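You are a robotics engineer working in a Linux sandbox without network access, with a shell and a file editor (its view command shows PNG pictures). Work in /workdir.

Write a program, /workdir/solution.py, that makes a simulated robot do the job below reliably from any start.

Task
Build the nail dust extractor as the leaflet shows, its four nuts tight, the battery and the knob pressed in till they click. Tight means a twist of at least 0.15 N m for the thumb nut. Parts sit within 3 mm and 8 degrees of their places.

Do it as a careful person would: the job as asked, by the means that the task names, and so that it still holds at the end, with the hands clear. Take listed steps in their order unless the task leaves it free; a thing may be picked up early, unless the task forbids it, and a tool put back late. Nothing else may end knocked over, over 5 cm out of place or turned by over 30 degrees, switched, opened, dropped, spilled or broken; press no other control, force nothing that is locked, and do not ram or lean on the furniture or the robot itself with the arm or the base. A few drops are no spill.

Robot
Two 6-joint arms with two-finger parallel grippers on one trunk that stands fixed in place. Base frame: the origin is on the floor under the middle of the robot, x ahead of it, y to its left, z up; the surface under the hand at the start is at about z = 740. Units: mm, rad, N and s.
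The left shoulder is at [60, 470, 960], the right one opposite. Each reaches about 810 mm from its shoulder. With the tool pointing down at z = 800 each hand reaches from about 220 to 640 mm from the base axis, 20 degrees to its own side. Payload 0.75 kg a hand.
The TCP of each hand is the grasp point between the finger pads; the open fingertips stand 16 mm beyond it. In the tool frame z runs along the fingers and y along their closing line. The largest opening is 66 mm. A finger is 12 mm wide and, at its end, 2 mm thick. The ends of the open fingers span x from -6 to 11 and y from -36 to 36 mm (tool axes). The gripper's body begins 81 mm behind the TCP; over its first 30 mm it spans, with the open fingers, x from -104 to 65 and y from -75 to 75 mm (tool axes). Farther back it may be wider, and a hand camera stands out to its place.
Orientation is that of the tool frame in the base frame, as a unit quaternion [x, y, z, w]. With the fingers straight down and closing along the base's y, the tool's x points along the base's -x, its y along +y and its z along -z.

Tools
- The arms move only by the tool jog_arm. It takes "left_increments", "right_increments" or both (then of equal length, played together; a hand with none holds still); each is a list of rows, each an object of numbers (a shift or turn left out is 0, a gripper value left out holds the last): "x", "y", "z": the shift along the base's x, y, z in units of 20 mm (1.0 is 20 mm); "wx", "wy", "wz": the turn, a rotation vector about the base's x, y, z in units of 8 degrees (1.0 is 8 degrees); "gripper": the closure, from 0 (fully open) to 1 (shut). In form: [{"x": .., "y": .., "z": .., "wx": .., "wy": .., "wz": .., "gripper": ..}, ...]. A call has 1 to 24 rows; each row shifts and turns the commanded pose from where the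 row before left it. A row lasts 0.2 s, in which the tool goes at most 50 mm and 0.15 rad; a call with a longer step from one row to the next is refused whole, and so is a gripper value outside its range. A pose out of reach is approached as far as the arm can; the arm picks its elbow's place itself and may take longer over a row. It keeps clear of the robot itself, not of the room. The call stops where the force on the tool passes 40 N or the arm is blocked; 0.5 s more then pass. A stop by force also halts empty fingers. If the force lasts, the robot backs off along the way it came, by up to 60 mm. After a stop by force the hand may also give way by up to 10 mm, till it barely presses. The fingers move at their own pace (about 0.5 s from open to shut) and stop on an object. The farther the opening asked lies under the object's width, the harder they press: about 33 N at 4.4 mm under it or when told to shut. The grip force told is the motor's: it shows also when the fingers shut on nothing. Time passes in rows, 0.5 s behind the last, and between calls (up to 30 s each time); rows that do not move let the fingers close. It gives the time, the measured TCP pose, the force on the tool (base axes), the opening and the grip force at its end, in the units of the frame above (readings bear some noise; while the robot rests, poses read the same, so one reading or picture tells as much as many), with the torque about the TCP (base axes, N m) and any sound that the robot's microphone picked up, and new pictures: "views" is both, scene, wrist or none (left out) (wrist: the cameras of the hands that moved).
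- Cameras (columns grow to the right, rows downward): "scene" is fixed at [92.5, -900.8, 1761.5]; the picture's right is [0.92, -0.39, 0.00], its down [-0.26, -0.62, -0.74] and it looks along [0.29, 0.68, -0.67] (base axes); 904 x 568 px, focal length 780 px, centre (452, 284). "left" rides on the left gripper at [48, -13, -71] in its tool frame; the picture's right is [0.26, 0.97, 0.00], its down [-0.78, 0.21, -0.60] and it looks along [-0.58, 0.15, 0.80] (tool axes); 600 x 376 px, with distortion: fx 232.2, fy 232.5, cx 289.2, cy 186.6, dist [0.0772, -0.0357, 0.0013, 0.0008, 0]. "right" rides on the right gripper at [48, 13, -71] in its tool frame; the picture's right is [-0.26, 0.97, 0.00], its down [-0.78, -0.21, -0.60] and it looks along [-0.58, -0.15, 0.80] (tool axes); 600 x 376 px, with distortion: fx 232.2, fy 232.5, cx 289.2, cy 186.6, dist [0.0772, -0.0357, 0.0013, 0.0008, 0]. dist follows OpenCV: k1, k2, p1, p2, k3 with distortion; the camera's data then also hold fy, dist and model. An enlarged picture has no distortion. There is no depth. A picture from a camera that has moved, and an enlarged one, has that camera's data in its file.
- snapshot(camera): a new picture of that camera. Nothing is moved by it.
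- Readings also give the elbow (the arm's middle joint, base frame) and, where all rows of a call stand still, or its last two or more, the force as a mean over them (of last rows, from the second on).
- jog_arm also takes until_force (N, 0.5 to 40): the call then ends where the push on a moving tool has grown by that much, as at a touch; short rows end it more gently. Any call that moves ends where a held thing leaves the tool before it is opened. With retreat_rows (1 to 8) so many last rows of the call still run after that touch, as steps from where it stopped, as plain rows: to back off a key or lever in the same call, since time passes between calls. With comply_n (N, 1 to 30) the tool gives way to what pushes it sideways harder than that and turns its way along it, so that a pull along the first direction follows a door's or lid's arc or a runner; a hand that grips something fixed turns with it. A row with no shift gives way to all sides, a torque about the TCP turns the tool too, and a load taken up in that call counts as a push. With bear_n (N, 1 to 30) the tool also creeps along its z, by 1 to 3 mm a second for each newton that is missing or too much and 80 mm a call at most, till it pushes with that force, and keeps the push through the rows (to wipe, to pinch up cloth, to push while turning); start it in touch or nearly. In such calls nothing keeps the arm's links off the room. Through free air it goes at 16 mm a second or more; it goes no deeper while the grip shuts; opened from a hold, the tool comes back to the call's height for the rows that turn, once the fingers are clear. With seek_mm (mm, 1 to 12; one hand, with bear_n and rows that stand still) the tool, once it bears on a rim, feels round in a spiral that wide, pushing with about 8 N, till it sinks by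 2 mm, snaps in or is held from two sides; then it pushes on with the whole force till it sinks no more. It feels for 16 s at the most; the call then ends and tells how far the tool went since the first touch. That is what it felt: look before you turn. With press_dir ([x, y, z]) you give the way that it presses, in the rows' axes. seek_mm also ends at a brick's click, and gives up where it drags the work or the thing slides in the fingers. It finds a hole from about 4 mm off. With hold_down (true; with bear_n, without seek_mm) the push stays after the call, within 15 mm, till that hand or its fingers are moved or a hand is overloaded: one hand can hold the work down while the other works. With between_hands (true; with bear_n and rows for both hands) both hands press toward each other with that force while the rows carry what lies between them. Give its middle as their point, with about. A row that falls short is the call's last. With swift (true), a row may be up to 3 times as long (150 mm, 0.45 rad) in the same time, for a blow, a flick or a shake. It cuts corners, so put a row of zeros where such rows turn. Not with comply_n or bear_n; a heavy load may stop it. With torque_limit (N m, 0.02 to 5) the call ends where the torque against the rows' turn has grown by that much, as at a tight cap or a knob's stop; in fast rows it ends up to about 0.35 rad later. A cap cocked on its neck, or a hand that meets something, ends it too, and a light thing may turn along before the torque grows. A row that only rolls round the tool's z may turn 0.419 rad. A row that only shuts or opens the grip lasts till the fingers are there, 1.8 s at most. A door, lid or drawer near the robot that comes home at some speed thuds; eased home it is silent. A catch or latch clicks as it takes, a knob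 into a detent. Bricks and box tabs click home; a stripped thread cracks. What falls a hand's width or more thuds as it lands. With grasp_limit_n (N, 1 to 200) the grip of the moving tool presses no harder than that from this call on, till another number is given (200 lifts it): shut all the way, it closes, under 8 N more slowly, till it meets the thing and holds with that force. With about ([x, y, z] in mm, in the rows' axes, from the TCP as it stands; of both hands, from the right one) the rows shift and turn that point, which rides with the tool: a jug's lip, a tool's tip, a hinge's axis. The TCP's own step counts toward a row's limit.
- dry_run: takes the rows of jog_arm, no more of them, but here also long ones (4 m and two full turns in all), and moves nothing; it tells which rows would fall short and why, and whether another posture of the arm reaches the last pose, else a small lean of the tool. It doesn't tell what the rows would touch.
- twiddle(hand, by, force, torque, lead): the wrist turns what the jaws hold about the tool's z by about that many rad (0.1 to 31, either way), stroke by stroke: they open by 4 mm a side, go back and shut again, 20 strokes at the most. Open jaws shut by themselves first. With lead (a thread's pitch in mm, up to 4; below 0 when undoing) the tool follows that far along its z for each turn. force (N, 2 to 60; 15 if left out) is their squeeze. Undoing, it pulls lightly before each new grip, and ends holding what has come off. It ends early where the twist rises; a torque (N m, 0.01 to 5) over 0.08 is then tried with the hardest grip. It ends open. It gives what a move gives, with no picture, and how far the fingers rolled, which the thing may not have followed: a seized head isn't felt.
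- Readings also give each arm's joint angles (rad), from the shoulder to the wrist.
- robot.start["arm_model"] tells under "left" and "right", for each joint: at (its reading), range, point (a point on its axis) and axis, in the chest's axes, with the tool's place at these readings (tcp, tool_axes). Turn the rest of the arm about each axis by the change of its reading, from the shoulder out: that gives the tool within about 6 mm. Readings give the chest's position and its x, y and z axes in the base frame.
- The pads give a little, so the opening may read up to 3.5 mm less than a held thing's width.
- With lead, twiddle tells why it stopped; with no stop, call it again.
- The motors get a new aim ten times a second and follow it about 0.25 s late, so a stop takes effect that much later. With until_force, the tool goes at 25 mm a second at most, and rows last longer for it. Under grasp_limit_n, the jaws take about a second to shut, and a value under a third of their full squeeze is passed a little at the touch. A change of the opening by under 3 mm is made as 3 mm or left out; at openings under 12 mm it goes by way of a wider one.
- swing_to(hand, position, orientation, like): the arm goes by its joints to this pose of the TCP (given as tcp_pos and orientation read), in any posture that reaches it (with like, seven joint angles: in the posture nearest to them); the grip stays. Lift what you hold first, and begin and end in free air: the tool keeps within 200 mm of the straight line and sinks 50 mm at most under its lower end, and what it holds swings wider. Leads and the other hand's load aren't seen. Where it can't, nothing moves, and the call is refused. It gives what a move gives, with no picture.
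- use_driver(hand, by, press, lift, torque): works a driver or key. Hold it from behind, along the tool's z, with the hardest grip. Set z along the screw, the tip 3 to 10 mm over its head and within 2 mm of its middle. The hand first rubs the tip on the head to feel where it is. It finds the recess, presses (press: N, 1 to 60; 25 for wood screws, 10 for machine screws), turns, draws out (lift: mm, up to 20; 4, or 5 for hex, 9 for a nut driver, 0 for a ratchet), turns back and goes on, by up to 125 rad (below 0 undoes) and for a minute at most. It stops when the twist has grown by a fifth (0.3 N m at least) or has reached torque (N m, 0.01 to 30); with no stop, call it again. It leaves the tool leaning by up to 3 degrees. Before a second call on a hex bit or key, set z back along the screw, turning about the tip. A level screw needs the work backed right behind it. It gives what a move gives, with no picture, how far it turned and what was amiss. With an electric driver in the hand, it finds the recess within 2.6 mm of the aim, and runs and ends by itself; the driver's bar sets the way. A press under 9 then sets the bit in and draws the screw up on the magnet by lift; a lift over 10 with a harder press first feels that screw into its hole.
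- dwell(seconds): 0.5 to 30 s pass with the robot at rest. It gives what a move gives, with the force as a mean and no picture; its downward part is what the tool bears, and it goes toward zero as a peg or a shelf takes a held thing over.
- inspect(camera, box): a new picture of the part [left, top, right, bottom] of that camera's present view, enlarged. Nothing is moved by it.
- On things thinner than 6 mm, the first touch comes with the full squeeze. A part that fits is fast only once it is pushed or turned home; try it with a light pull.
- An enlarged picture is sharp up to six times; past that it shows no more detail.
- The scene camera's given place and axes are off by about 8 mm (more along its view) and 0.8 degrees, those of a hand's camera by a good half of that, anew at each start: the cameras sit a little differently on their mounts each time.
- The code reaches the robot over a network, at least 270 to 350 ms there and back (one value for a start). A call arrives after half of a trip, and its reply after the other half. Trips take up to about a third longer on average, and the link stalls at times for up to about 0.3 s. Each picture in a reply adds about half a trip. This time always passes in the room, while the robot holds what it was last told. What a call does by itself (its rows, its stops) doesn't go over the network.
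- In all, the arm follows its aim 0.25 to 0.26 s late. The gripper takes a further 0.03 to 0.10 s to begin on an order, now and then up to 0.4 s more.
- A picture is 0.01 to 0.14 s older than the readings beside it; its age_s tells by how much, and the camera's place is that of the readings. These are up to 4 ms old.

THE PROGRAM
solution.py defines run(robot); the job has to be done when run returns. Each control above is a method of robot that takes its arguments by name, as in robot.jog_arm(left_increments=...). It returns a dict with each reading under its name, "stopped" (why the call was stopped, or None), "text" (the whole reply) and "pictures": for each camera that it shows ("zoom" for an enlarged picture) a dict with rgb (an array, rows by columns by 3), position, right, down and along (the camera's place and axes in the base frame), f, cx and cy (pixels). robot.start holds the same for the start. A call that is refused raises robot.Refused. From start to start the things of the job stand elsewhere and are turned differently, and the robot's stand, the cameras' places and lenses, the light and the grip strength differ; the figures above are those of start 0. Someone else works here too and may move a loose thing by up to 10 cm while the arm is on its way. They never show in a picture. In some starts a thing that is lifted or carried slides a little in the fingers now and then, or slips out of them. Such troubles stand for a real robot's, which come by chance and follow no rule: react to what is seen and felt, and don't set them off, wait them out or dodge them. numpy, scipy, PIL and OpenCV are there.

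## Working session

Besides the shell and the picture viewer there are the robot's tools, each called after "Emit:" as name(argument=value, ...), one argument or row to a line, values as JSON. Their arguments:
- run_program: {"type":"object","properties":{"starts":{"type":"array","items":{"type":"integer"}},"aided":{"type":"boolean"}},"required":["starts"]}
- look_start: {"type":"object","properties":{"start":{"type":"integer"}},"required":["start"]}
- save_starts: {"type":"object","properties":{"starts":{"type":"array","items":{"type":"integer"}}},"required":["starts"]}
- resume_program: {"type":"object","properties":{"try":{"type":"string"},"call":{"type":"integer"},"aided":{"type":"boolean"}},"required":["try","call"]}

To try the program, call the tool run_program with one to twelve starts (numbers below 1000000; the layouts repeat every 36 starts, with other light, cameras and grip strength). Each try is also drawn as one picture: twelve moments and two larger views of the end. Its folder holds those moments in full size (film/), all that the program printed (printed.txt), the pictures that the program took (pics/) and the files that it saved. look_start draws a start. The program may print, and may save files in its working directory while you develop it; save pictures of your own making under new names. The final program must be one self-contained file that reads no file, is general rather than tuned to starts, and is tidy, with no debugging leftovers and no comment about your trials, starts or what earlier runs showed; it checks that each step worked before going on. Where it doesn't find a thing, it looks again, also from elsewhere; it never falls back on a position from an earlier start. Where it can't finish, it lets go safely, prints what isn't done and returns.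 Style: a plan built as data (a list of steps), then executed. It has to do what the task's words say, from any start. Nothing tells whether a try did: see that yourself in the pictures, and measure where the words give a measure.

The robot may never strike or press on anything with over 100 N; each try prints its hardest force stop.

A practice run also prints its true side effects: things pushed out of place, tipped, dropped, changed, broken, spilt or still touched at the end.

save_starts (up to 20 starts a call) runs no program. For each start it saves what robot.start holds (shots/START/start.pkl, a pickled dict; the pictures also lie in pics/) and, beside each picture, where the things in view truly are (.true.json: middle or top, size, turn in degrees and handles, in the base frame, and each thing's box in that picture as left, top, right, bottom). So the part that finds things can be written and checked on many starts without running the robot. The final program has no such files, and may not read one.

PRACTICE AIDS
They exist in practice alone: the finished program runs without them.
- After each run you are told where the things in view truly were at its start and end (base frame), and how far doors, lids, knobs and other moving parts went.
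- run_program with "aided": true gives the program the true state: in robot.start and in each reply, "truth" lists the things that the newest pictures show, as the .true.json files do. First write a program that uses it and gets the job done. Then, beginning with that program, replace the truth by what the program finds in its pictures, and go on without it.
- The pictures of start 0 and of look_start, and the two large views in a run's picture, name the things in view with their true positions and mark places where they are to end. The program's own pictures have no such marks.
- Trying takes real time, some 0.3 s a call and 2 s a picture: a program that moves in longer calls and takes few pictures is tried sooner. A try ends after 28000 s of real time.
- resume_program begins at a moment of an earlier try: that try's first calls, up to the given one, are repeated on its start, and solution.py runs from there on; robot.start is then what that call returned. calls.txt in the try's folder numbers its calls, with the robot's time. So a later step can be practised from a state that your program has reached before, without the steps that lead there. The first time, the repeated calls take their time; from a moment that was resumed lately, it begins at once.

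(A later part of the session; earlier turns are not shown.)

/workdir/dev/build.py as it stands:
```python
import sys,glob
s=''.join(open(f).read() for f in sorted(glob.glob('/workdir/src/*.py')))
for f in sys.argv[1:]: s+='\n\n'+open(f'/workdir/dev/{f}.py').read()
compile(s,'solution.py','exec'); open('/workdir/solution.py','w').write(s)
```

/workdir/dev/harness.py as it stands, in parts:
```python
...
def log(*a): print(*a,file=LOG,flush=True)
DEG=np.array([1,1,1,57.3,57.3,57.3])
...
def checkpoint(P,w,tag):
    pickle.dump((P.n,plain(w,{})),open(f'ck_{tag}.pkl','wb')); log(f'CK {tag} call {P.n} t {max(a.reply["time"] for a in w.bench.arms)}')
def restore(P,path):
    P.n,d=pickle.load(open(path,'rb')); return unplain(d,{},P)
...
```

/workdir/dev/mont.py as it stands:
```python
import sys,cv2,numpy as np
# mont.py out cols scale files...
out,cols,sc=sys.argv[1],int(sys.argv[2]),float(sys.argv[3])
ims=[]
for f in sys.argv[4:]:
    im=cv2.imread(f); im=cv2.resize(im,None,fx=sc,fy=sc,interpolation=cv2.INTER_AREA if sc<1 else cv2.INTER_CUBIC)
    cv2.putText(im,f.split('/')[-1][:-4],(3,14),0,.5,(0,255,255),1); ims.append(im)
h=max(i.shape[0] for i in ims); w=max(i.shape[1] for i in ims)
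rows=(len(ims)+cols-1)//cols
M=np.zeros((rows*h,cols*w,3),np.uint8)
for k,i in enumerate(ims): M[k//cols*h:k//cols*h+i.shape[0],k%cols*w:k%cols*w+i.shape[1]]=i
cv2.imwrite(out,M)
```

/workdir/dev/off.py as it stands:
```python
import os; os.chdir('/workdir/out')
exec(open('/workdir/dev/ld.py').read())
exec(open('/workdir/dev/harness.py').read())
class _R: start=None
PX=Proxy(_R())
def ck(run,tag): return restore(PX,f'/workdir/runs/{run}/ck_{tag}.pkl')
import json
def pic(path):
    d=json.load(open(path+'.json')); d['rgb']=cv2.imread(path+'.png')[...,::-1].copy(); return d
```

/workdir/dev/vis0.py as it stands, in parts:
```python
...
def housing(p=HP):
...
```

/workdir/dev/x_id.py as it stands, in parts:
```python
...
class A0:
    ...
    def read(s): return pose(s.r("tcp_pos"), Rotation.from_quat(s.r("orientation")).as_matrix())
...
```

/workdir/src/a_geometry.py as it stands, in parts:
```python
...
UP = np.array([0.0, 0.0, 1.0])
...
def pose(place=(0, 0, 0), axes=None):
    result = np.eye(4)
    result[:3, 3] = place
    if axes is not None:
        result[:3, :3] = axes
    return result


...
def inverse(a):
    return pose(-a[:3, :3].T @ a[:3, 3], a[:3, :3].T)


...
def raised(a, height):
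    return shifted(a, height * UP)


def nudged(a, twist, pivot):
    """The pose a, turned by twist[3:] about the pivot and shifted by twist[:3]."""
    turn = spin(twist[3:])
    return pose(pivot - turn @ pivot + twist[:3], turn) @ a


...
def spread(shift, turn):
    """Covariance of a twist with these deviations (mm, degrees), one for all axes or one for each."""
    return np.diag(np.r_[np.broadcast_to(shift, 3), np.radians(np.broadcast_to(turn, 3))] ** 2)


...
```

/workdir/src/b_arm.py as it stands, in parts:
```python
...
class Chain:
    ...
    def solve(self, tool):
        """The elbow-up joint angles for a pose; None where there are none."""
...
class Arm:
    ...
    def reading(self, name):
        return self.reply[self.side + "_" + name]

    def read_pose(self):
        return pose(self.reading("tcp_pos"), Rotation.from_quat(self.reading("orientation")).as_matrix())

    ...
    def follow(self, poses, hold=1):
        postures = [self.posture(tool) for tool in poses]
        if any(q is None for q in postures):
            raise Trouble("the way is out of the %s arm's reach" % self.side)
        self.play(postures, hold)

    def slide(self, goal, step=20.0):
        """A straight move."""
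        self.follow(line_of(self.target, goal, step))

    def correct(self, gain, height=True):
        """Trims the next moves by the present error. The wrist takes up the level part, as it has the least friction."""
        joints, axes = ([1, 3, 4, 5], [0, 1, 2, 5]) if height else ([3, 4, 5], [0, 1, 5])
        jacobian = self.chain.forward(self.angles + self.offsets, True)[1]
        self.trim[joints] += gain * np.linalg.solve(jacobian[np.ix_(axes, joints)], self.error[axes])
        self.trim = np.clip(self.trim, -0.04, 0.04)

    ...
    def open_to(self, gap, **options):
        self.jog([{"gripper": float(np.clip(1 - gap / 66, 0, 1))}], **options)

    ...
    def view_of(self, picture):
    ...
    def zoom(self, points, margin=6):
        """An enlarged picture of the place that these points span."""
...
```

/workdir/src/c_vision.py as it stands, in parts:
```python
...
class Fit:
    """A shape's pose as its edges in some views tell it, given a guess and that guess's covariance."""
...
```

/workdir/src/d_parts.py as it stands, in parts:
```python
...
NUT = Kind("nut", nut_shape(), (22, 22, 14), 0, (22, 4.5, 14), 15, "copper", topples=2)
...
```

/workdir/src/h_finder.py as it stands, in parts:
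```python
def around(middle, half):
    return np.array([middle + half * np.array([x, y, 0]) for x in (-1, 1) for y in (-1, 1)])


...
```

```bash
cd /workdir && ls runs/021_start15 runs/021_start15/pics | head -80; sed -n 1,200p runs/021_start15/log.txt | cut -c1-170 | tail -130
```

```text
runs/021_start15:
calls.txt
ck_touch.pkl
f_0720.jpg
f_0730.jpg
f_0732.jpg
f_0749p.jpg
f_0756p.jpg
f_0769p.jpg
f_0782p.jpg
f_0795p.jpg
f_0808p.jpg
f_0821p.jpg
f_0834p.jpg
f_0847p.jpg
f_0860p.jpg
f_0873p.jpg
f_0886p.jpg
f_0899p.jpg
f_0904p.jpg
film
film.png
log.txt
pics
printed.txt
rec.pkl
solution.py

runs/021_start15/pics:
783_zoom.json
783_zoom.png
793_zoom.json
793_zoom.png
795_zoom.json
795_zoom.png
796_left.json
796_left.png
812_zoom.json
812_zoom.png
819_zoom.json
819_zoom.png
833_zoom.json
833_zoom.png
846_zoom.json
846_zoom.png
859_zoom.json
859_zoom.png
873_zoom.json
873_zoom.png
886_zoom.json
886_zoom.png
899_zoom.json
899_zoom.png
913_zoom.json
913_zoom.png
926_zoom.json
926_zoom.png
939_zoom.json
939_zoom.png
952_zoom.json
952_zoom.png
966_zoom.json
966_zoom.png
971_zoom.json
971_zoom.png
      725 z761.2 err [ 1.  -0.8  0.6  0.1 -0.8 -0.1] F [-1.7  4.3  2.3] gap 34.7
      726 z761.2 err [ 1.3 -1.2  2.5 -0.1 -0.9 -0.2] F [-4.7  9.8  2.4] gap 34.7
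      727 z761.2 err [-0.2 -0.3  2.7  0.2 -0.5 -0. ] F [-0.1 -1.4  2.7] gap 34.7
      729 z801.2 err [-1.8  4.4 -2.4  1.3  0.  -0. ] F [-1.9  0.1 -5.8] gap 20.5
   fit nut q0.74 98 [ 0.1  0.6 -0.1 -0.5  0.4 -0. ]
  gap 20.5 12.6
      731 z869.3 err [-2.1 -1.2  0.3 -0.1 -0.2 -0.1] F [ 9.3 -5.3 -1.7] gap 20.5
   fit nut q0.77 99 [-0.1 -0.1  0.1 -0.6  0.6  0. ]
      734 z863.2 err [-1.1 -0.8  3.3 -0.2 -0.2  0.2] F [ 2.3 -0.6  3.9] gap 20.5
      735 z858.2 err [-1.  -1.   0.2 -0.1 -0.1 -0.1] F [ 1.  -1.2  3.8] gap 20.5
      736 z854.2 err [-0.1  0.7 -0.1  0.3 -0.3 -0.2] F [ 1.6 -1.3  4.5] gap 20.5
      737 z851.2 err [ 0.1  0.6  0.3  0.3 -0.4 -0.2] F [ 2.3 -0.8  4.7] gap 20.5
      738 z849.2 err [ 0.9  0.2  0.5  0.3 -0.4 -0.2] F [-0.1 -0.7  3.3] gap 20.5
      739 z849.2 err [ 1.  -1.1  2.  -0.2 -0.4  0.2] F [-4.9  3.   0. ] gap 20.5
      740 z849.2 err [ 0.7 -0.2  1.9  0.  -0.4  0.3] F [-2.3  1.3  2.9] gap 20.5
      741 z849.2 err [ 0.5 -0.6  2.   0.  -0.4  0.3] F [-1.7  0.8  2.5] gap 20.5
      742 z848.2 err [ 0.1 -0.1  1.   0.  -0.3  0.3] F [-2.3  1.   3.2] gap 20.5
      743 z847.2 err [ 0.1 -0.1  0.5  0.  -0.3  0.3] F [-2.6  1.7  3.1] gap 20.5
      744 z846.2 err [-0.5 -0.   0.7  0.3 -0.3  0.3] F [-2.3  1.1  3.5] gap 20.5
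      745 z845.2 err [-0.5 -0.  -0.2  0.3 -0.3  0.3] F [0.  0.7 5.9] gap 20.5
      746 z844.2 err [-0.4 -0.3  1.3  0.1 -0.5  0.3] F [-1.5  0.6  3.5] gap 20.5
      747 z843.2 err [-0.1 -0.3  1.6  0.1 -0.6  0.2] F [-2.2  1.6  6. ] gap 20.5
      748 z842.2 err [-0.1 -0.3  0.6  0.1 -0.6  0.2] F [-2.4  2.3  7.8] gap 20.5
   touch 748 z 5.37 err [-0.1 -0.3  0.6  0.1 -0.6  0.2] F [-2.4  2.3  7.8] tq 0.00 lag5 -15 gap 20.5 12.5
CK touch call 749 t 1273.1
   turn 0.4 750 z 4.07 err [-0.8  0.5 -0.2  0.3 -0.  -0.3] F [ 7.6 -5.1 -4.7] tq -0.03 lag5 2 gap 20.5 13.1
   turn 0.8 751 z 3.91 err [-0.7  0.6 -1.3  0.6 -0.   0. ] F [ 5.1 -4.5 -1. ] tq -0.03 lag5 -8 gap 20.5 13.2
   turn 1.2 752 z 3.85 err [-0.5  0.7 -1.4  0.5 -0.1 -0.2] F [ 3.3 -4.  -1.7] tq -0.02 lag5 -3 gap 20.5 12.7
   turn 1.6 753 z 3.59 err [-0.3  1.1 -1.2  0.5 -0.1 -0.4] F [ 1.6 -2.3 -2.2] tq 0.01 lag5 2 gap 20.5 12.4
   open 755 z 5.80 err [-1.8  0.5 -2.2  0.7  0.3 -0.2] F [ 8.  -5.9 -2.7] tq -0.04 lag5 -5 gap 30.6 0.1
   shut 759 z 2.51 err [-3.  -2.7  1.1 -0.1 -0.  -0.3] F [-1.7  3.6  1.7] tq 0.11 lag5 -6 gap 21.2 14.7
   turn 2.0 760 z 2.29 err [-4.4 -1.6 -1.3  0.3  0.4 -0.1] F [2.7 1.8 6.7] tq -0.05 lag5 -5 gap 20.7 12.3
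   turn 2.4 761 z 1.54 err [-3.6  0.1 -0.8  0.2  0.6 -0.1] F [ 8.  -3.9  3.4] tq -0.07 lag5 6 gap 20.2 13.7
   turn 2.8 762 z 1.06 err [-3.4  1.5 -1.   0.6  0.7  0.2] F [ 8.4 -5.5 -6.5] tq -0.01 lag5 -3 gap 20.2 14.2
   turn 3.2 763 z 1.18 err [-2.5  2.4 -1.6  0.8  0.7  0.2] F [ 8.5 -6.4 -5. ] tq -0.01 lag5 -4 gap 20.2 14.7
   turn 3.6 764 z 1.04 err [-1.5  3.5 -1.4  0.9  0.3  0.3] F [ 6.1 -6.6 -3.9] tq 0.01 lag5 -10 gap 20.2 14.6
   turn 4.0 765 z 0.76 err [-0.2  3.6 -1.2  0.7  0.1 -0. ] F [ 3.2 -6.5 -3.1] tq -0.05 lag5 0 gap 20.2 14.4
   turn 4.4 766 z 0.60 err [ 1.4  3.5 -1.3  0.8  0.2  0.1] F [ 5.9 -8.4 -2.3] tq 0.03 lag5 -1 gap 20.2 14.2
   open 768 z 1.01 err [-1.2 -0.7 -0.4  0.8  0.2  0.2] F [ 3.4 -2.2 -5.1] tq 0.07 lag5 -18 gap 30.4 0.1
   shut 772 z 1.12 err [-2.8 -2.2 -0.5 -0.1 -0.2 -0.2] F [-2.9  4.1  3.8] tq 0.05 lag5 -8 gap 21.2 14.3
   turn 4.8 773 z 0.75 err [-3.5 -1.  -1.1 -0.1  0.4  0.3] F [-5.5  5.5  5.7] tq 0.03 lag5 -1 gap 21.2 14.5
   turn 5.2 774 z -0.07 err [-3.3  0.2 -0.7  0.   0.7 -0.3] F [ 9.5 -5.   0.5] tq -0.09 lag5 12 gap 20.7 13.3
   turn 5.6 775 z 0.07 err [-3.5  1.7 -1.6  0.7  0.8 -0.1] F [12.7 -7.5 -5.1] tq -0.03 lag5 2 gap 20.2 14.8
   turn 6.0 776 z 0.30 err [-2.5  2.9 -1.7  0.9  0.6 -0.2] F [ 9.5 -6.9 -4.8] tq 0.01 lag5 1 gap 20.2 14.1
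   turn 6.4 777 z 0.11 err [-1.4  3.7 -1.3  0.7  0.4 -0.1] F [ 9.4 -8.4 -2.9] tq -0.02 lag5 4 gap 20.2 15.0
   turn 6.8 778 z -0.03 err [-0.3  3.8 -1.4  0.9  0.3 -0. ] F [ 5.4 -6.8 -3.8] tq -0.02 lag5 -2 gap 20.2 14.3
   turn 7.2 779 z 0.11 err [ 1.2  3.8 -1.6  0.9  0.2 -0.2] F [ 4.4 -8.1 -2.4] tq 0.02 lag5 2 gap 20.2 14.6
   open 781 z 1.28 err [-0.6  0.9 -1.2  0.7  0.6 -0.2] F [ 5.6 -3.5 -6.3] tq -0.05 lag5 1 gap 30.4 0.1
   shut 785 z -0.00 err [-2.4 -2.   0.1 -0.2 -0.1 -0.3] F [-2.1  2.5  7.1] tq 0.04 lag5 -2 gap 21.2 14.3
   turn 7.6 786 z -0.15 err [-3.3 -1.  -1.4 -0.2  0.3 -0.3] F [-3.5  3.6  7.2] tq -0.11 lag5 10 gap 21.2 13.9
   turn 8.0 787 z -0.26 err [-4.   0.  -1.4  0.3  0.8 -0.2] F [ 9.3 -3.7  0.8] tq -0.13 lag5 6 gap 20.9 13.3
   turn 8.4 788 z 0.24 err [-2.3  1.3 -2.   0.5  0.9  0.3] F [ 5.4 -3.2 -6.3] tq -0.01 lag5 -1 gap 20.2 14.4
   turn 8.8 789 z 0.17 err [-1.9  1.8 -1.4  0.6  0.6  0.2] F [ 9.7 -5.7 -3.9] tq -0.02 lag5 -2 gap 20.2 14.3
   turn 9.2 790 z 0.12 err [-1.3  2.5 -1.5  0.9  0.5  0.2] F [ 7.9 -6.7 -3.3] tq 0.00 lag5 -9 gap 20.2 14.5
   turn 9.6 791 z -0.05 err [-0.3  2.9 -1.3  0.7  0.3 -0. ] F [ 5.4 -6.3 -3.6] tq 0.03 lag5 -0 gap 20.2 14.7
   turn 10.0 792 z 0.12 err [ 0.6  2.6 -1.7  0.9  0.  -0.4] F [ 3.4 -5.6 -4. ] tq -0.05 lag5 -1 gap 20.2 14.5
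   open 794 z 1.00 err [-0.6  0.5 -0.9  0.8  0.2 -0.1] F [ 3.9 -3.6 -3.9] tq -0.06 lag5 -8 gap 30.4 0.2
   shut 798 z -0.01 err [-1.7 -1.2  0.1 -0.3  0.  -0.3] F [-2.6  2.9  3.1] tq -0.01 lag5 3 gap 21.2 14.6
   turn 10.4 799 z -0.16 err [-2.2 -0.6 -1.3 -0.3  0.3  0.1] F [-1.8  3.5 10.2] tq 0.04 lag5 6 gap 21.2 14.8
   turn 10.8 800 z 0.14 err [-2.5  0.  -1.8  0.2  0.6 -0.3] F [ 7.5 -4.   4.3] tq -0.10 lag5 9 gap 21.2 14.2
   turn 11.2 801 z 0.23 err [-2.1  1.  -1.6  0.3  0.8 -0.2] F [ 9.5 -5.2 -4.9] tq -0.10 lag5 9 gap 21.2 14.3
   turn 11.6 802 z 0.05 err [-1.7  1.5 -1.3  0.6  0.9  0.1] F [ 9.  -6.1 -3.8] tq -0.07 lag5 3 gap 21.2 14.1
   turn 12.0 803 z 0.42 err [-1.   2.3 -1.9  0.9  0.5  0.3] F [ 7.4 -5.7 -4.4] tq 0.05 lag5 -10 gap 20.9 14.7
   turn 12.4 804 z 0.06 err [-0.2  2.7 -1.1  0.7  0.2 -0. ] F [ 6.3 -6.6 -3.4] tq -0.00 lag5 -3 gap 20.9 14.7
   turn 12.8 805 z 0.02 err [ 0.6  2.4 -1.5  1.   0.1 -0.2] F [ 4.1 -5.3 -2.8] tq -0.03 lag5 -5 gap 20.9 14.4
   open 807 z 0.50 err [-0.1  1.5 -0.5  0.8  0.2  0.1] F [ 4.5 -3.2 -4.2] tq -0.00 lag5 -8 gap 29.9 0.0
   shut 811 z 0.09 err [-2.1 -1.5 -0.1 -0.3 -0.1 -0.2] F [-4.4  3.3  2.2] tq 0.06 lag5 -0 gap 20.2 14.9
   turn 13.2 812 z 0.22 err [-2.5 -0.7 -1.6 -0.4  0.4  0.3] F [-2.3  4.2  6.7] tq -0.00 lag5 7 gap 20.2 14.6
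   turn 13.6 813 z 0.02 err [-2.8  0.3 -1.3  0.   0.7 -0. ] F [ 9.  -4.3 -0.6] tq -0.01 lag5 9 gap 20.2 14.5
   turn 14.0 814 z 0.33 err [-2.4  1.1 -1.8  0.3  0.8  0.1] F [ 6.8 -4.5 -8.3] tq -0.01 lag5 4 gap 20.2 14.1
   turn 14.4 815 z 0.06 err [-2.1  2.3 -1.2  0.5  0.7  0.2] F [10.8 -7.2 -4.7] tq -0.01 lag5 1 gap 20.2 14.5
   turn 14.8 816 z 0.20 err [-1.3  2.5 -1.6  0.7  0.6 -0.1] F [ 8.3 -5.9 -3. ] tq -0.08 lag5 4 gap 20.2 14.3
   turn 15.2 817 z 0.15 err [-0.2  2.9 -1.4  0.8  0.6 -0. ] F [ 7.5 -7.1 -2.6] tq 0.01 lag5 1 gap 20.2 14.1
   turn 15.6 818 z 0.11 err [ 0.7  2.8 -1.5  0.8  0.1  0.1] F [ 3.5 -6.3 -2.9] tq -0.02 lag5 -7 gap 20.2 14.5
   open 820 z 1.19 err [-0.5  1.1 -1.1  0.6  0.3  0.2] F [ 3.2 -2.9 -5.8] tq -0.03 lag5 -7 gap 30.4 0.0
   shut 824 z -0.02 err [-1.9 -1.1  0.1 -0.4 -0.  -0.1] F [-3.   3.4  3.6] tq 0.02 lag5 1 gap 21.2 14.6
   turn 16.0 825 z -0.06 err [-2.7 -0.8 -1.5 -0.3  0.3  0. ] F [-1.7  2.1  8.2] tq -0.03 lag5 7 gap 21.2 13.9
   turn 16.4 826 z 0.21 err [-4.1  0.5 -1.8  0.1  1.1 -0.2] F [ 9.9 -2.5 -2.3] tq -0.08 lag5 16 gap 20.5 14.0
   turn 16.8 827 z 0.32 err [-3.7  2.  -1.6  0.3  1.  -0.1] F [11.3 -6.4 -3.9] tq -0.01 lag5 13 gap 20.2 13.9
   turn 17.2 828 z 0.35 err [-2.4  3.  -1.5  0.8  1.3  0.2] F [10.5 -6.5 -5.2] tq 0.02 lag5 5 gap 20.2 13.8
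   turn 17.6 829 z 0.10 err [-1.4  3.5 -1.2  0.8  0.8  0.1] F [ 9.2 -7.6 -3.8] tq -0.06 lag5 2 gap 20.2 13.9
   turn 18.0 830 z 0.15 err [-0.3  4.  -1.5  0.7  0.3 -0.2] F [ 6.6 -8.  -3.3] tq -0.01 lag5 5 gap 20.2 13.5
   turn 18.4 831 z 0.12 err [ 1.1  3.9 -1.5  1.   0.1 -0.2] F [-0.1 -3.6 -4.6] tq -0.01 lag5 -1 gap 20.2 14.1
   open 833 z 0.80 err [-0.2  1.4 -0.7  0.8  0.2 -0.1] F [ 2.5 -2.5 -5.3] tq -0.07 lag5 -5 gap 30.4 0.1
   shut 837 z 0.58 err [-1.8 -1.1 -0.5 -0.5 -0.1 -0.1] F [-2.9  2.9  4.5] tq 0.04 lag5 3 gap 21.4 12.9
   turn 18.8 838 z 0.03 err [-2.6 -0.3 -0.9 -0.4  0.4  0.3] F [-2.2  2.7  8.8] tq -0.05 lag5 8 gap 21.4 13.8
   turn 19.2 839 z 0.21 err [-4.5  0.6 -1.7  0.2  1.2 -0. ] F [11.1 -5.1  1.8] tq -0.06 lag5 12 gap 20.5 13.4
   turn 19.6 840 z 0.43 err [-3.2  1.7 -1.7  0.4  1.1  0.1] F [13.7 -8.  -6.2] tq 0.00 lag5 7 gap 20.2 13.3
   turn 20.0 841 z 0.54 err [-2.4  2.8 -1.6  0.6  1.2  0.2] F [ 9.8 -6.7 -4.8] tq 0.02 lag5 6 gap 20.5 13.4
   turn 20.4 842 z 0.40 err [-1.4  3.3 -1.4  0.8  0.7  0.5] F [11.4 -8.5 -6.6] tq -0.00 lag5 -6 gap 20.5 13.7
   turn 20.8 843 z 0.38 err [-0.1  3.7 -1.5  1.1  0.4  0.3] F [ 8.3 -7.9 -6.2] tq -0.04 lag5 -12 gap 20.5 13.7
   turn 21.2 844 z 0.32 err [ 0.8  3.6 -1.4  0.9  0.2  0. ] F [ 4.5 -6.4 -3.1] tq 0.02 lag5 -4 gap 20.5 13.7
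   open 846 z 0.93 err [-0.3  1.1 -0.6  1.   0.1  0.1] F [ 1.4 -1.6 -5.5] tq 0.02 lag5 -16 gap 30.4 0.1
   shut 850 z 0.07 err [-0.8 -0.1  0.2 -0.5  0.  -0.1] F [-2.7  2.4  2.5] tq 0.03 lag5 8 gap 21.2 13.8
   turn 21.6 851 z 0.12 err [-1.5 -0.4 -1.6 -0.5  0.2  0.3] F [-2.4  3.2  8.7] tq -0.04 lag5 9 gap 21.2 13.6
   turn 22.0 852 z 0.11 err [-3.5  0.5 -1.5 -0.1  0.9 -0. ] F [10.2 -4.1  0.1] tq -0.09 lag5 14 gap 20.5 14.0
   turn 22.4 853 z 0.11 err [-3.   1.7 -1.5  0.2  1.   0.3] F [10.5 -6.7 -4.6] tq -0.02 lag5 8 gap 20.5 14.0
   turn 22.8 854 z 0.37 err [-2.4  2.6 -1.8  0.7  0.8  0.3] F [10.7 -6.3 -4.6] tq 0.03 lag5 -3 gap 20.2 14.2
   turn 23.2 855 z 0.32 err [-1.2  3.  -1.4  1.   0.8  0.5] F [10.4 -7.4 -5.5] tq 0.01 lag5 -9 gap 20.2 13.2
   turn 23.6 856 z 0.19 err [-0.3  3.2 -1.4  1.2  0.5  0.2] F [ 4.4 -5.2 -5.3] tq 0.02 lag5 -13 gap 20.5 13.8
   turn 24.0 857 z 0.33 err [ 0.6  3.2 -1.6  1.   0.1  0. ] F [ 4.  -6.4 -3.1] tq -0.01 lag5 -8 gap 20.5 13.8
   open 859 z 1.31 err [-0.4  1.3 -1.   0.9  0.3  0.3] F [ 3.1 -3.2 -5.5] tq 0.03 lag5 -13 gap 30.4 0.0
   shut 863 z 1.07 err [-0.3  0.3 -0.7 -0.5  0.   0.1] F [-3.   3.2  4.6] tq -0.01 lag5 7 gap 21.2 14.6
   turn 24.4 864 z 0.90 err [-0.6  0.2 -1.3 -0.7  0.2  0.1] F [-6.4  4.2  6.8] tq -0.07 lag5 17 gap 21.2 15.2
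   turn 24.8 865 z 0.10 err [-2.1  0.2 -0.7 -0.2  0.7  0.1] F [ 7.8 -2.1  2.7] tq -0.09 lag5 13 gap 20.7 13.8
   turn 25.2 866 z 0.31 err [-2.5  1.3 -1.7  0.1  0.9  0.1] F [11.4 -5.7 -7.5] tq 0.01 lag5 11 gap 20.2 14.5
   turn 25.6 867 z 0.14 err [-2.1  2.2 -1.3  0.6  1.1  0.4] F [ 9.7 -7.1 -5.9] tq 0.02 lag5 1 gap 20.2 14.5
   turn 26.0 868 z 0.29 err [-1.3  2.8 -1.6  0.9  1.   0.3] F [ 7.2 -4.4 -5. ] tq 0.03 lag5 -1 gap 20.2 14.7
   turn 26.4 869 z 0.28 err [-0.4  3.1 -1.5  1.2  0.6  0.3] F [ 4.9 -5.  -6.9] tq 0.01 lag5 -12 gap 20.2 14.7
   turn 26.8 870 z 0.15 err [ 0.6  2.8 -1.4  1.4  0.4  0. ] F [ 8.4 -7.4 -2.3] tq -0.10 lag5 -14 gap 20.2 14.3
   open 872 z 0.93 err [-0.9  0.8 -0.8  1.3  0.6  0.3] F [ 3.4 -2.6 -4.9] tq 0.04 lag5 -21 gap 30.4 0.2
   shut 876 z 0.77 err [-1.8 -0.7 -0.6 -0.6 -0.1  0.1] F [-2.   2.7  2.8] tq 0.02 lag5 2 gap 21.2 14.4
   turn 27.2 877 z 0.71 err [-2.5 -0.2 -1.4 -0.6  0.3  0.1] F [-3.6  4.7  8.5] tq -0.00 lag5 14 gap 21.2 14.8
   turn 27.6 878 z 0.10 err [-2.6  0.7 -0.9 -0.1  0.9  0.3] F [ 8.8 -4.2  2.2] tq -0.10 lag5 10 gap 21.2 14.5
   turn 28.0 879 z 0.39 err [-2.7  1.6 -1.8  0.1  1.2  0.3] F [ 3.3 -0.5 -6.8] tq 0.03 lag5 12 gap 21.2 13.4
   turn 28.4 880 z 0.37 err [-2.2  2.3 -1.5  0.7  0.9  0.6] F [ 9.4 -7.6 -5.9] tq -0.01 lag5 -7 gap 21.2 14.3
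   turn 28.8 881 z 0.20 err [-1.1  2.8 -1.3  1.   1.1  0.1] F [ 9.7 -6.9 -5.2] tq -0.08 lag5 0 gap 21.2 14.2
   turn 29.2 882 z 0.37 err [-0.6  3.1 -1.7  1.   0.4  0.3] F [ 6.5 -6.  -3.4] tq 0.01 lag5 -10 gap 21.2 14.0
   turn 29.6 883 z 0.24 err [ 0.3  2.6 -1.4  1.3  0.3  0.3] F [ 6.  -6.7 -3.4] tq -0.02 lag5 -18 gap 21.2 13.8
   open 885 z 1.12 err [-0.2  1.8 -0.9  1.2  0.5  0.7] F [ 5.  -3.  -4.8] tq -0.03 lag5 -23 gap 30.1 0.1
   shut 889 z 0.06 err [-1.7 -0.6  0.2 -0.6 -0.  -0.1] F [ 2.3 -0.1  6.6] tq 0.01 lag5 8 gap 20.5 14.0
   turn 30.0 890 z 0.01 err [-2.  -0.2 -1.4 -0.6  0.3  0.4] F [-3.8  3.8  5.8] tq 0.00 lag5 11 gap 20.5 14.3
   turn 30.4 891 z 0.09 err [-2.3  0.3 -1.6 -0.3  0.8  0.4] F [ 8.9 -4.2  2.3] tq -0.08 lag5 10 gap 20.5 13.8
   turn 30.8 892 z 0.20 err [-2.1  1.2 -1.6  0.2  1.3  0.5] F [ 9.2 -4.8 -3.8] tq -0.04 lag5 8 gap 20.5 13.7
   turn 31.2 893 z 0.12 err [-1.8  1.8 -1.4  0.3  1.1  0.5] F [ 6.6 -4.6 -6.5] tq 0.01 lag5 5 gap 20.5 13.4
   turn 31.6 894 z 0.18 err [-1.1  2.3 -1.6  0.8  1.1  0.5] F [ 7.7 -4.1 -4.1] tq -0.01 lag5 -2 gap 20.5 13.6
   turn 32.0 895 z 0.27 err [-0.7  2.5 -1.6  1.1  0.5  0.1] F [ 2.5 -2.7 -1.8] tq -0.02 lag5 -10 gap 20.5 13.6
   turn 32.4 896 z 0.32 err [-0.1  2.4 -1.6  1.   0.3  0.2] F [ 2.9 -3.8 -1.9] tq 0.01 lag5 -12 gap 20.5 14.0
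   open 898 z 1.44 err [-1.   1.7 -1.1  1.3  0.5  0.4] F [ 7.2 -5.6 -3. ] tq 0.04 lag5 -24 gap 30.4 0.1
   shut 902 z 0.75 err [-1.1 -0.1 -0.4 -0.7 -0.1  0.2] F [1.  0.2 5. ] tq -0.00 lag5 6 gap 21.4 14.3
```

```bash
cd /workdir && python dev/mont.py out/m.png 5 0.6 runs/021_start15/f_07{49,56,69,82,95}p.jpg runs/021_start15/f_08{08,21,34,47,60,73,86,99}p.jpg runs/021_start15/f_0904p.jpg && python -c "
import cv2; print(cv2.imread('out/m.png').shape)"; cat runs/021_start15/printed.txt | head -20
```

```text
(678, 1800, 3)
```

View /workdir/out/m.png

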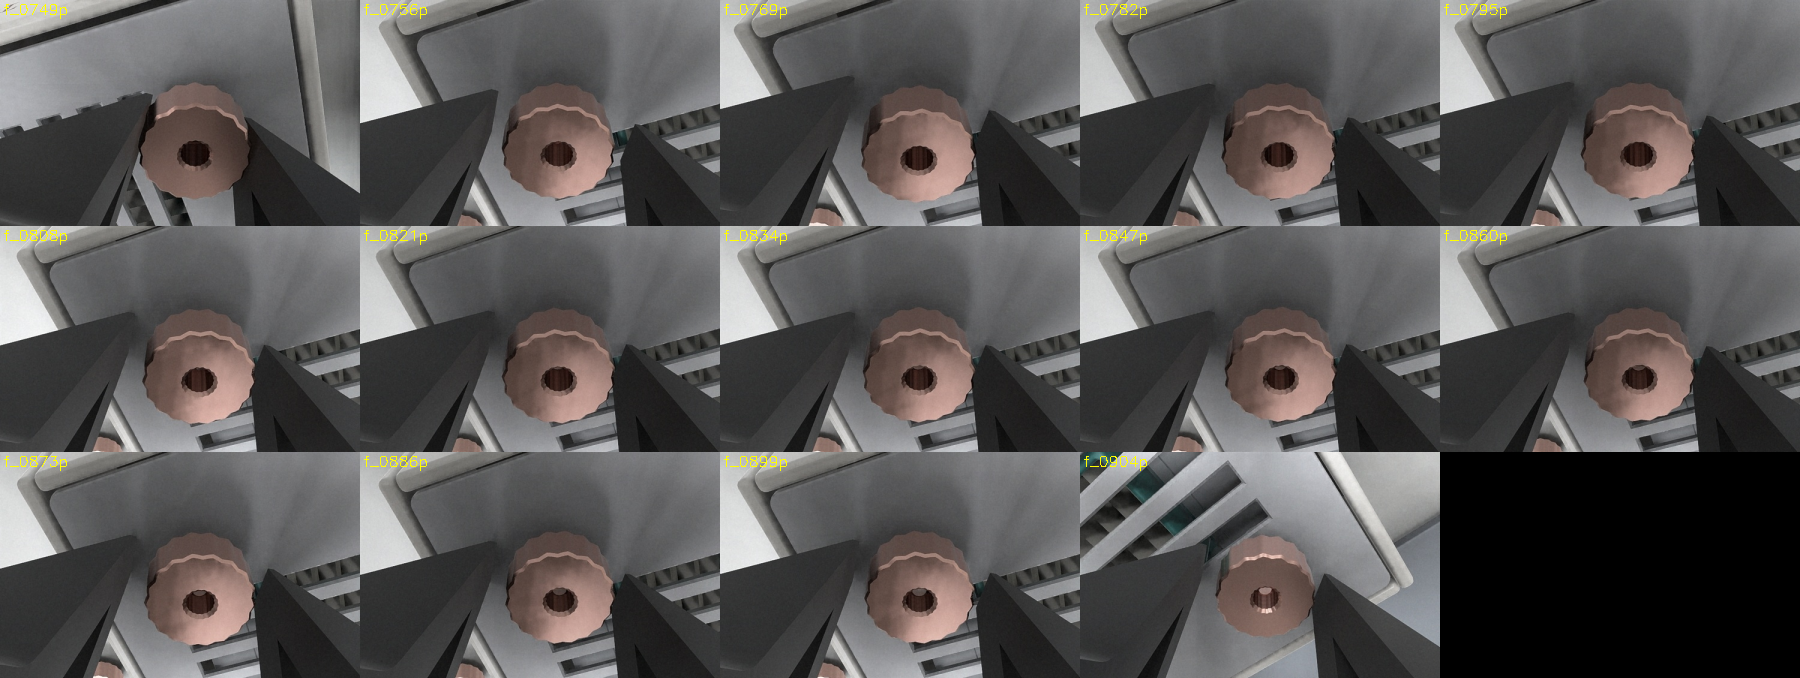

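```bash
cd /workdir && cat > dev/n2.py <<'E'
exec(open('/workdir/dev/off.py').read())
w=ck('021_start15','touch'); b=w.bench; arm=b.arms[0]; arm.load=None
import glob
print(b.housing[:3,3])
for f in sorted(glob.glob('/workdir/runs/021_start15/pics/*_zoom.png'))[3:]:
    p=pic(f[:-4]); v=arm.view_of(p); v.covers=[]
    best=None
    for dz in (0,2,4,6):
        g=b.housing@pose((-52.5,52.5,78+dz))
        ft=Fit([v],NUT.shape,g,spread([1,1,3],.3),Fit.WIDE,stride=2)
        if best is None or ft.support>best.support: best=ft
    print(f[-12:],'%.2f'%best.quality,(inverse(b.housing)@best.pose)[:3,3].round(2),np.sqrt(np.diag(best.covariance))[:3].round(2), 'tool',(inverse(b.housing)@v.tool)[:3,3].round(2))
E
python dev/n2.py; cat runs/021_start15/pics/819_zoom.json; tail -5 runs/021_start15/calls.txt | cut -c1-300
```

```text
[439.5 231.9 740.5]
812_zoom.png 0.73 [-52.4  52.4  83.2] [0.2 0.1 0.3] tool [-48.7  49.5 101. ]
819_zoom.png 0.77 [-52.8  52.   83.3] [0.1 0.2 0.3] tool [-54.8  48.2 101.9]
833_zoom.png 0.76 [-52.8  52.3  83.1] [0.1 0.2 0.3] tool [-55.2  49.7  96.9]
846_zoom.png 0.77 [-52.4  52.   82.8] [0.1 0.2 0.3] tool [-55.5  47.7  97.3]
859_zoom.png 0.76 [-52.6  52.   82.3] [0.1 0.2 0.3] tool [-55.6  48.   96.8]
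873_zoom.png 0.77 [-52.5  51.9  82.1] [0.1 0.2 0.3] tool [-56.2  47.3  96.5]
886_zoom.png 0.77 [-52.4  51.6  81.8] [0.1 0.2 0.3] tool [-55.7  47.4  96.9]
899_zoom.png 0.76 [-52.4  52.   81.4] [0.1 0.2 0.3] tool [-55.9  47.4  96.6]
913_zoom.png 0.77 [-52.4  51.7  81.4] [0.1 0.2 0.3] tool [-56.   47.6  97.1]
926_zoom.png 0.77 [-52.3  51.7  81.2] [0.1 0.2 0.3] tool [-55.8  47.5  97.6]
939_zoom.png 0.77 [-52.4  51.7  80.5] [0.1 0.2 0.3] tool [-55.5  48.   96.9]
952_zoom.png 0.78 [-52.3  51.8  80.2] [0.1 0.2 0.3] tool [-56.1  46.9  97. ]
966_zoom.png 0.76 [-52.2  51.6  79.7] [0.1 0.2 0.3] tool [-55.   47.1  97.4]
971_zoom.png 0.74 [-52.4  52.   79.5] [0.1 0.2 0.3] tool [-47.1  55.1  96.6]
{"position": [393.3, 322.3, 911.8], "right": [0.9538, -0.2984, 0.0333], "down": [-0.2603, -0.7665, 0.5871], "along": [-0.1497, -0.5687, -0.8089], "f": 724.9, "cx": 343.5, "cy": 309.9, "age_s": 0.045}901 1545.0 s jog_arm
902 1546.4 s jog_arm
903 1548.4 s jog_arm
904 1548.7 s inspect
905 1551.1 s jog_arm
```

```bash
cd /workdir && cat > dev/x_t5.py <<'E'
def tq(arm): return np.array(arm.reading('ft_torque'))@arm.read_pose()[:3,2]
def st(arm,tag,ref):
    T=arm.tool
    log('  ',tag,PX.n,'z %.2f'%(T[2,3]-ref),'err',arm.error*DEG,'F',np.array(arm.reading('ft_force')),'tq %.2f'%tq(arm),'lag5 %.0f'%(1000*(arm.chain.solve(arm.command)-arm.angles)[5]),'gap',arm.gap,arm.reading('grasp_force'))
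def nut_z(w,arm,seat,z):
    v=arm.zoom(around(seat[:3,3]+8*UP,20))
    f=Fit([v],NUT.shape,raised(seat,z),spread([1,1,2],.3),Fit.WIDE,stride=2)
    log('   NUT q%.2f'%f.quality,(inverse(seat)@f.pose)[:3,3].round(2)); return f.pose[2,3]-seat[2,3]
def main(P):
    w=restore(P,'/workdir/runs/021_start15/ck_touch.pkl'); b=w.bench; arm=b.arms[0]
    seat=b.housing@pose((-52.5,52.5,78)); axis=seat[:3,3]
    base=arm.target; ref=base[2,3]-5.4
    arm.open_to(34); arm.load=None
    for i in range(3):
        arm.reply=P.dwell(seconds=1.0); log(arm.reading('ft_torque'),tq(arm))
    log(arm.reply['text'])
    def at(a,z): return nudged(base,np.r_[0,0,z-5.4+1.5,0,0,a],axis)
    z=5.4; a=0; total=0
    for k in range(20):
        arm.follow([at(x,z+3) for x in np.linspace(a,1.2,22)]+[at(1.2,z+1.5),at(1.2,z)]); arm.correct(.6); st(arm,'back',ref)
        z0=nut_z(w,arm,seat,z)
        arm.open_to(0,grasp_limit_n=15); st(arm,'shut',ref)
        if z>1.2:
            arm.follow([at(x,z-(1.2-x)*.8/6.283) for x in np.linspace(1.2,-1.6,22)],2); a=-1.6; z-=2.8*.8/6.283; total+=2.8; st(arm,'turn %.1f'%total,ref)
        else:
            if not os.path.exists('ck_near.pkl'): checkpoint(P,w,'near'); pickle.dump((base,z,total),open('near.pkl','wb'))
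            high=0
            for a in np.arange(1.0,-1.61,-.2):
                z-=.2*.8/6.283; total+=.2
                arm.follow([at(a+.1,max(z,0)),at(a,max(z,0))],4); st(arm,'turn %.1f'%total,ref)
                high+=abs(tq(arm))>.2
                if abs(tq(arm))>.45 or high>5: break
            if high>1: break
            z=max(z,0)
        arm.open_to(34)
    arm.open_to(34); st(arm,'open',ref); nut_z(w,arm,seat,0); arm.slide(raised(arm.target,40),8)
E
python dev/build.py harness x_t5
```

```text
(no output)
```

Emit:
resume_program(
  try="021_start15",
  call=749,
)

```text
start 15: the program ran to its end; ended at 1787 s after 243 calls; force stops 0; side effects: none; picture: runs/022_start15/film.png
truly, at the start (base frame, mm): extractor housing middle [460.0, 200.0, 784.0], turned -90.0 degrees; fan damper middle [270.0, 570.0, 745.0], turned 122.0 degrees; frame spacer middle [277.0, 527.0, 745.0], turned 1.0 degrees; fan damper middle [327.0, 329.0, 745.0], turned 92.0 degrees; frame spacer middle [289.0, 129.0, 745.0], turned -135.0 degrees; fan damper middle [288.0, 697.0, 745.0], turned 179.0 degrees; frame spacer middle [350.0, 470.0, 753.0], turned 80.0 degrees; fan damper middle [301.0, 663.0, 745.0], turned 18.0 degrees; frame spacer middle [291.0, 330.0, 745.0], turned -67.0 degrees; extractor fan middle [482.0, 638.0, 760.0], turned 137.0 degrees; filter frame middle [547.0, 407.0, 759.0], turned -125.0 degrees; filter cassette middle [546.0, -139.0, 758.0], turned -90.0 degrees; filter cassette middle [529.0, -312.0, 750.0], turned 113.0 degrees; extractor grille middle [497.0, -1.0, 763.0], turned 92.0 degrees; wrist rest middle [313.0, -147.0, 763.0], turned 80.0 degrees; thumb nut middle [282.0, 53.0, 747.0], turned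 87.0 degrees
truly, at the end (base frame, mm): extractor housing middle [460.0, 202.0, 784.0], turned -91.0 degrees; extractor fan middle [436.0, 228.0, 770.0], turned 89.0 degrees; filter frame middle [435.0, 227.0, 804.0], turned -91.0 degrees; filter cassette middle [436.0, 254.0, 805.0], turned 89.0 degrees; filter cassette middle [435.0, 201.0, 805.0], turned -91.0 degrees; extractor grille middle [435.0, 228.0, 823.0], turned 89.0 degrees; wrist rest middle [313.0, -147.0, 763.0], turned 80.0 degrees; thumb nut middle [383.0, 281.0, 825.0], turned 65.0 degrees; thumb nut middle [375.0, -31.0, 755.0], turned 163.0 degrees; thumb nut middle [282.0, 295.0, 747.0], turned -176.0 degrees; thumb nut middle [305.0, 189.0, 747.0], turned 177.0 degrees; battery pack middle [444.0, -139.0, 769.0], turned -90.0 degrees; speed knob middle [281.0, -29.0, 748.0], turned 58.0 degrees; fan board middle [450.0, 485.0, 745.0], turned -90.0 degrees; grille board middle [450.0, -85.0, 748.0], turned -90.0 degrees; dust extractor leaflet middle [789.0, 219.0, 873.0], turned -94.0 degrees
```

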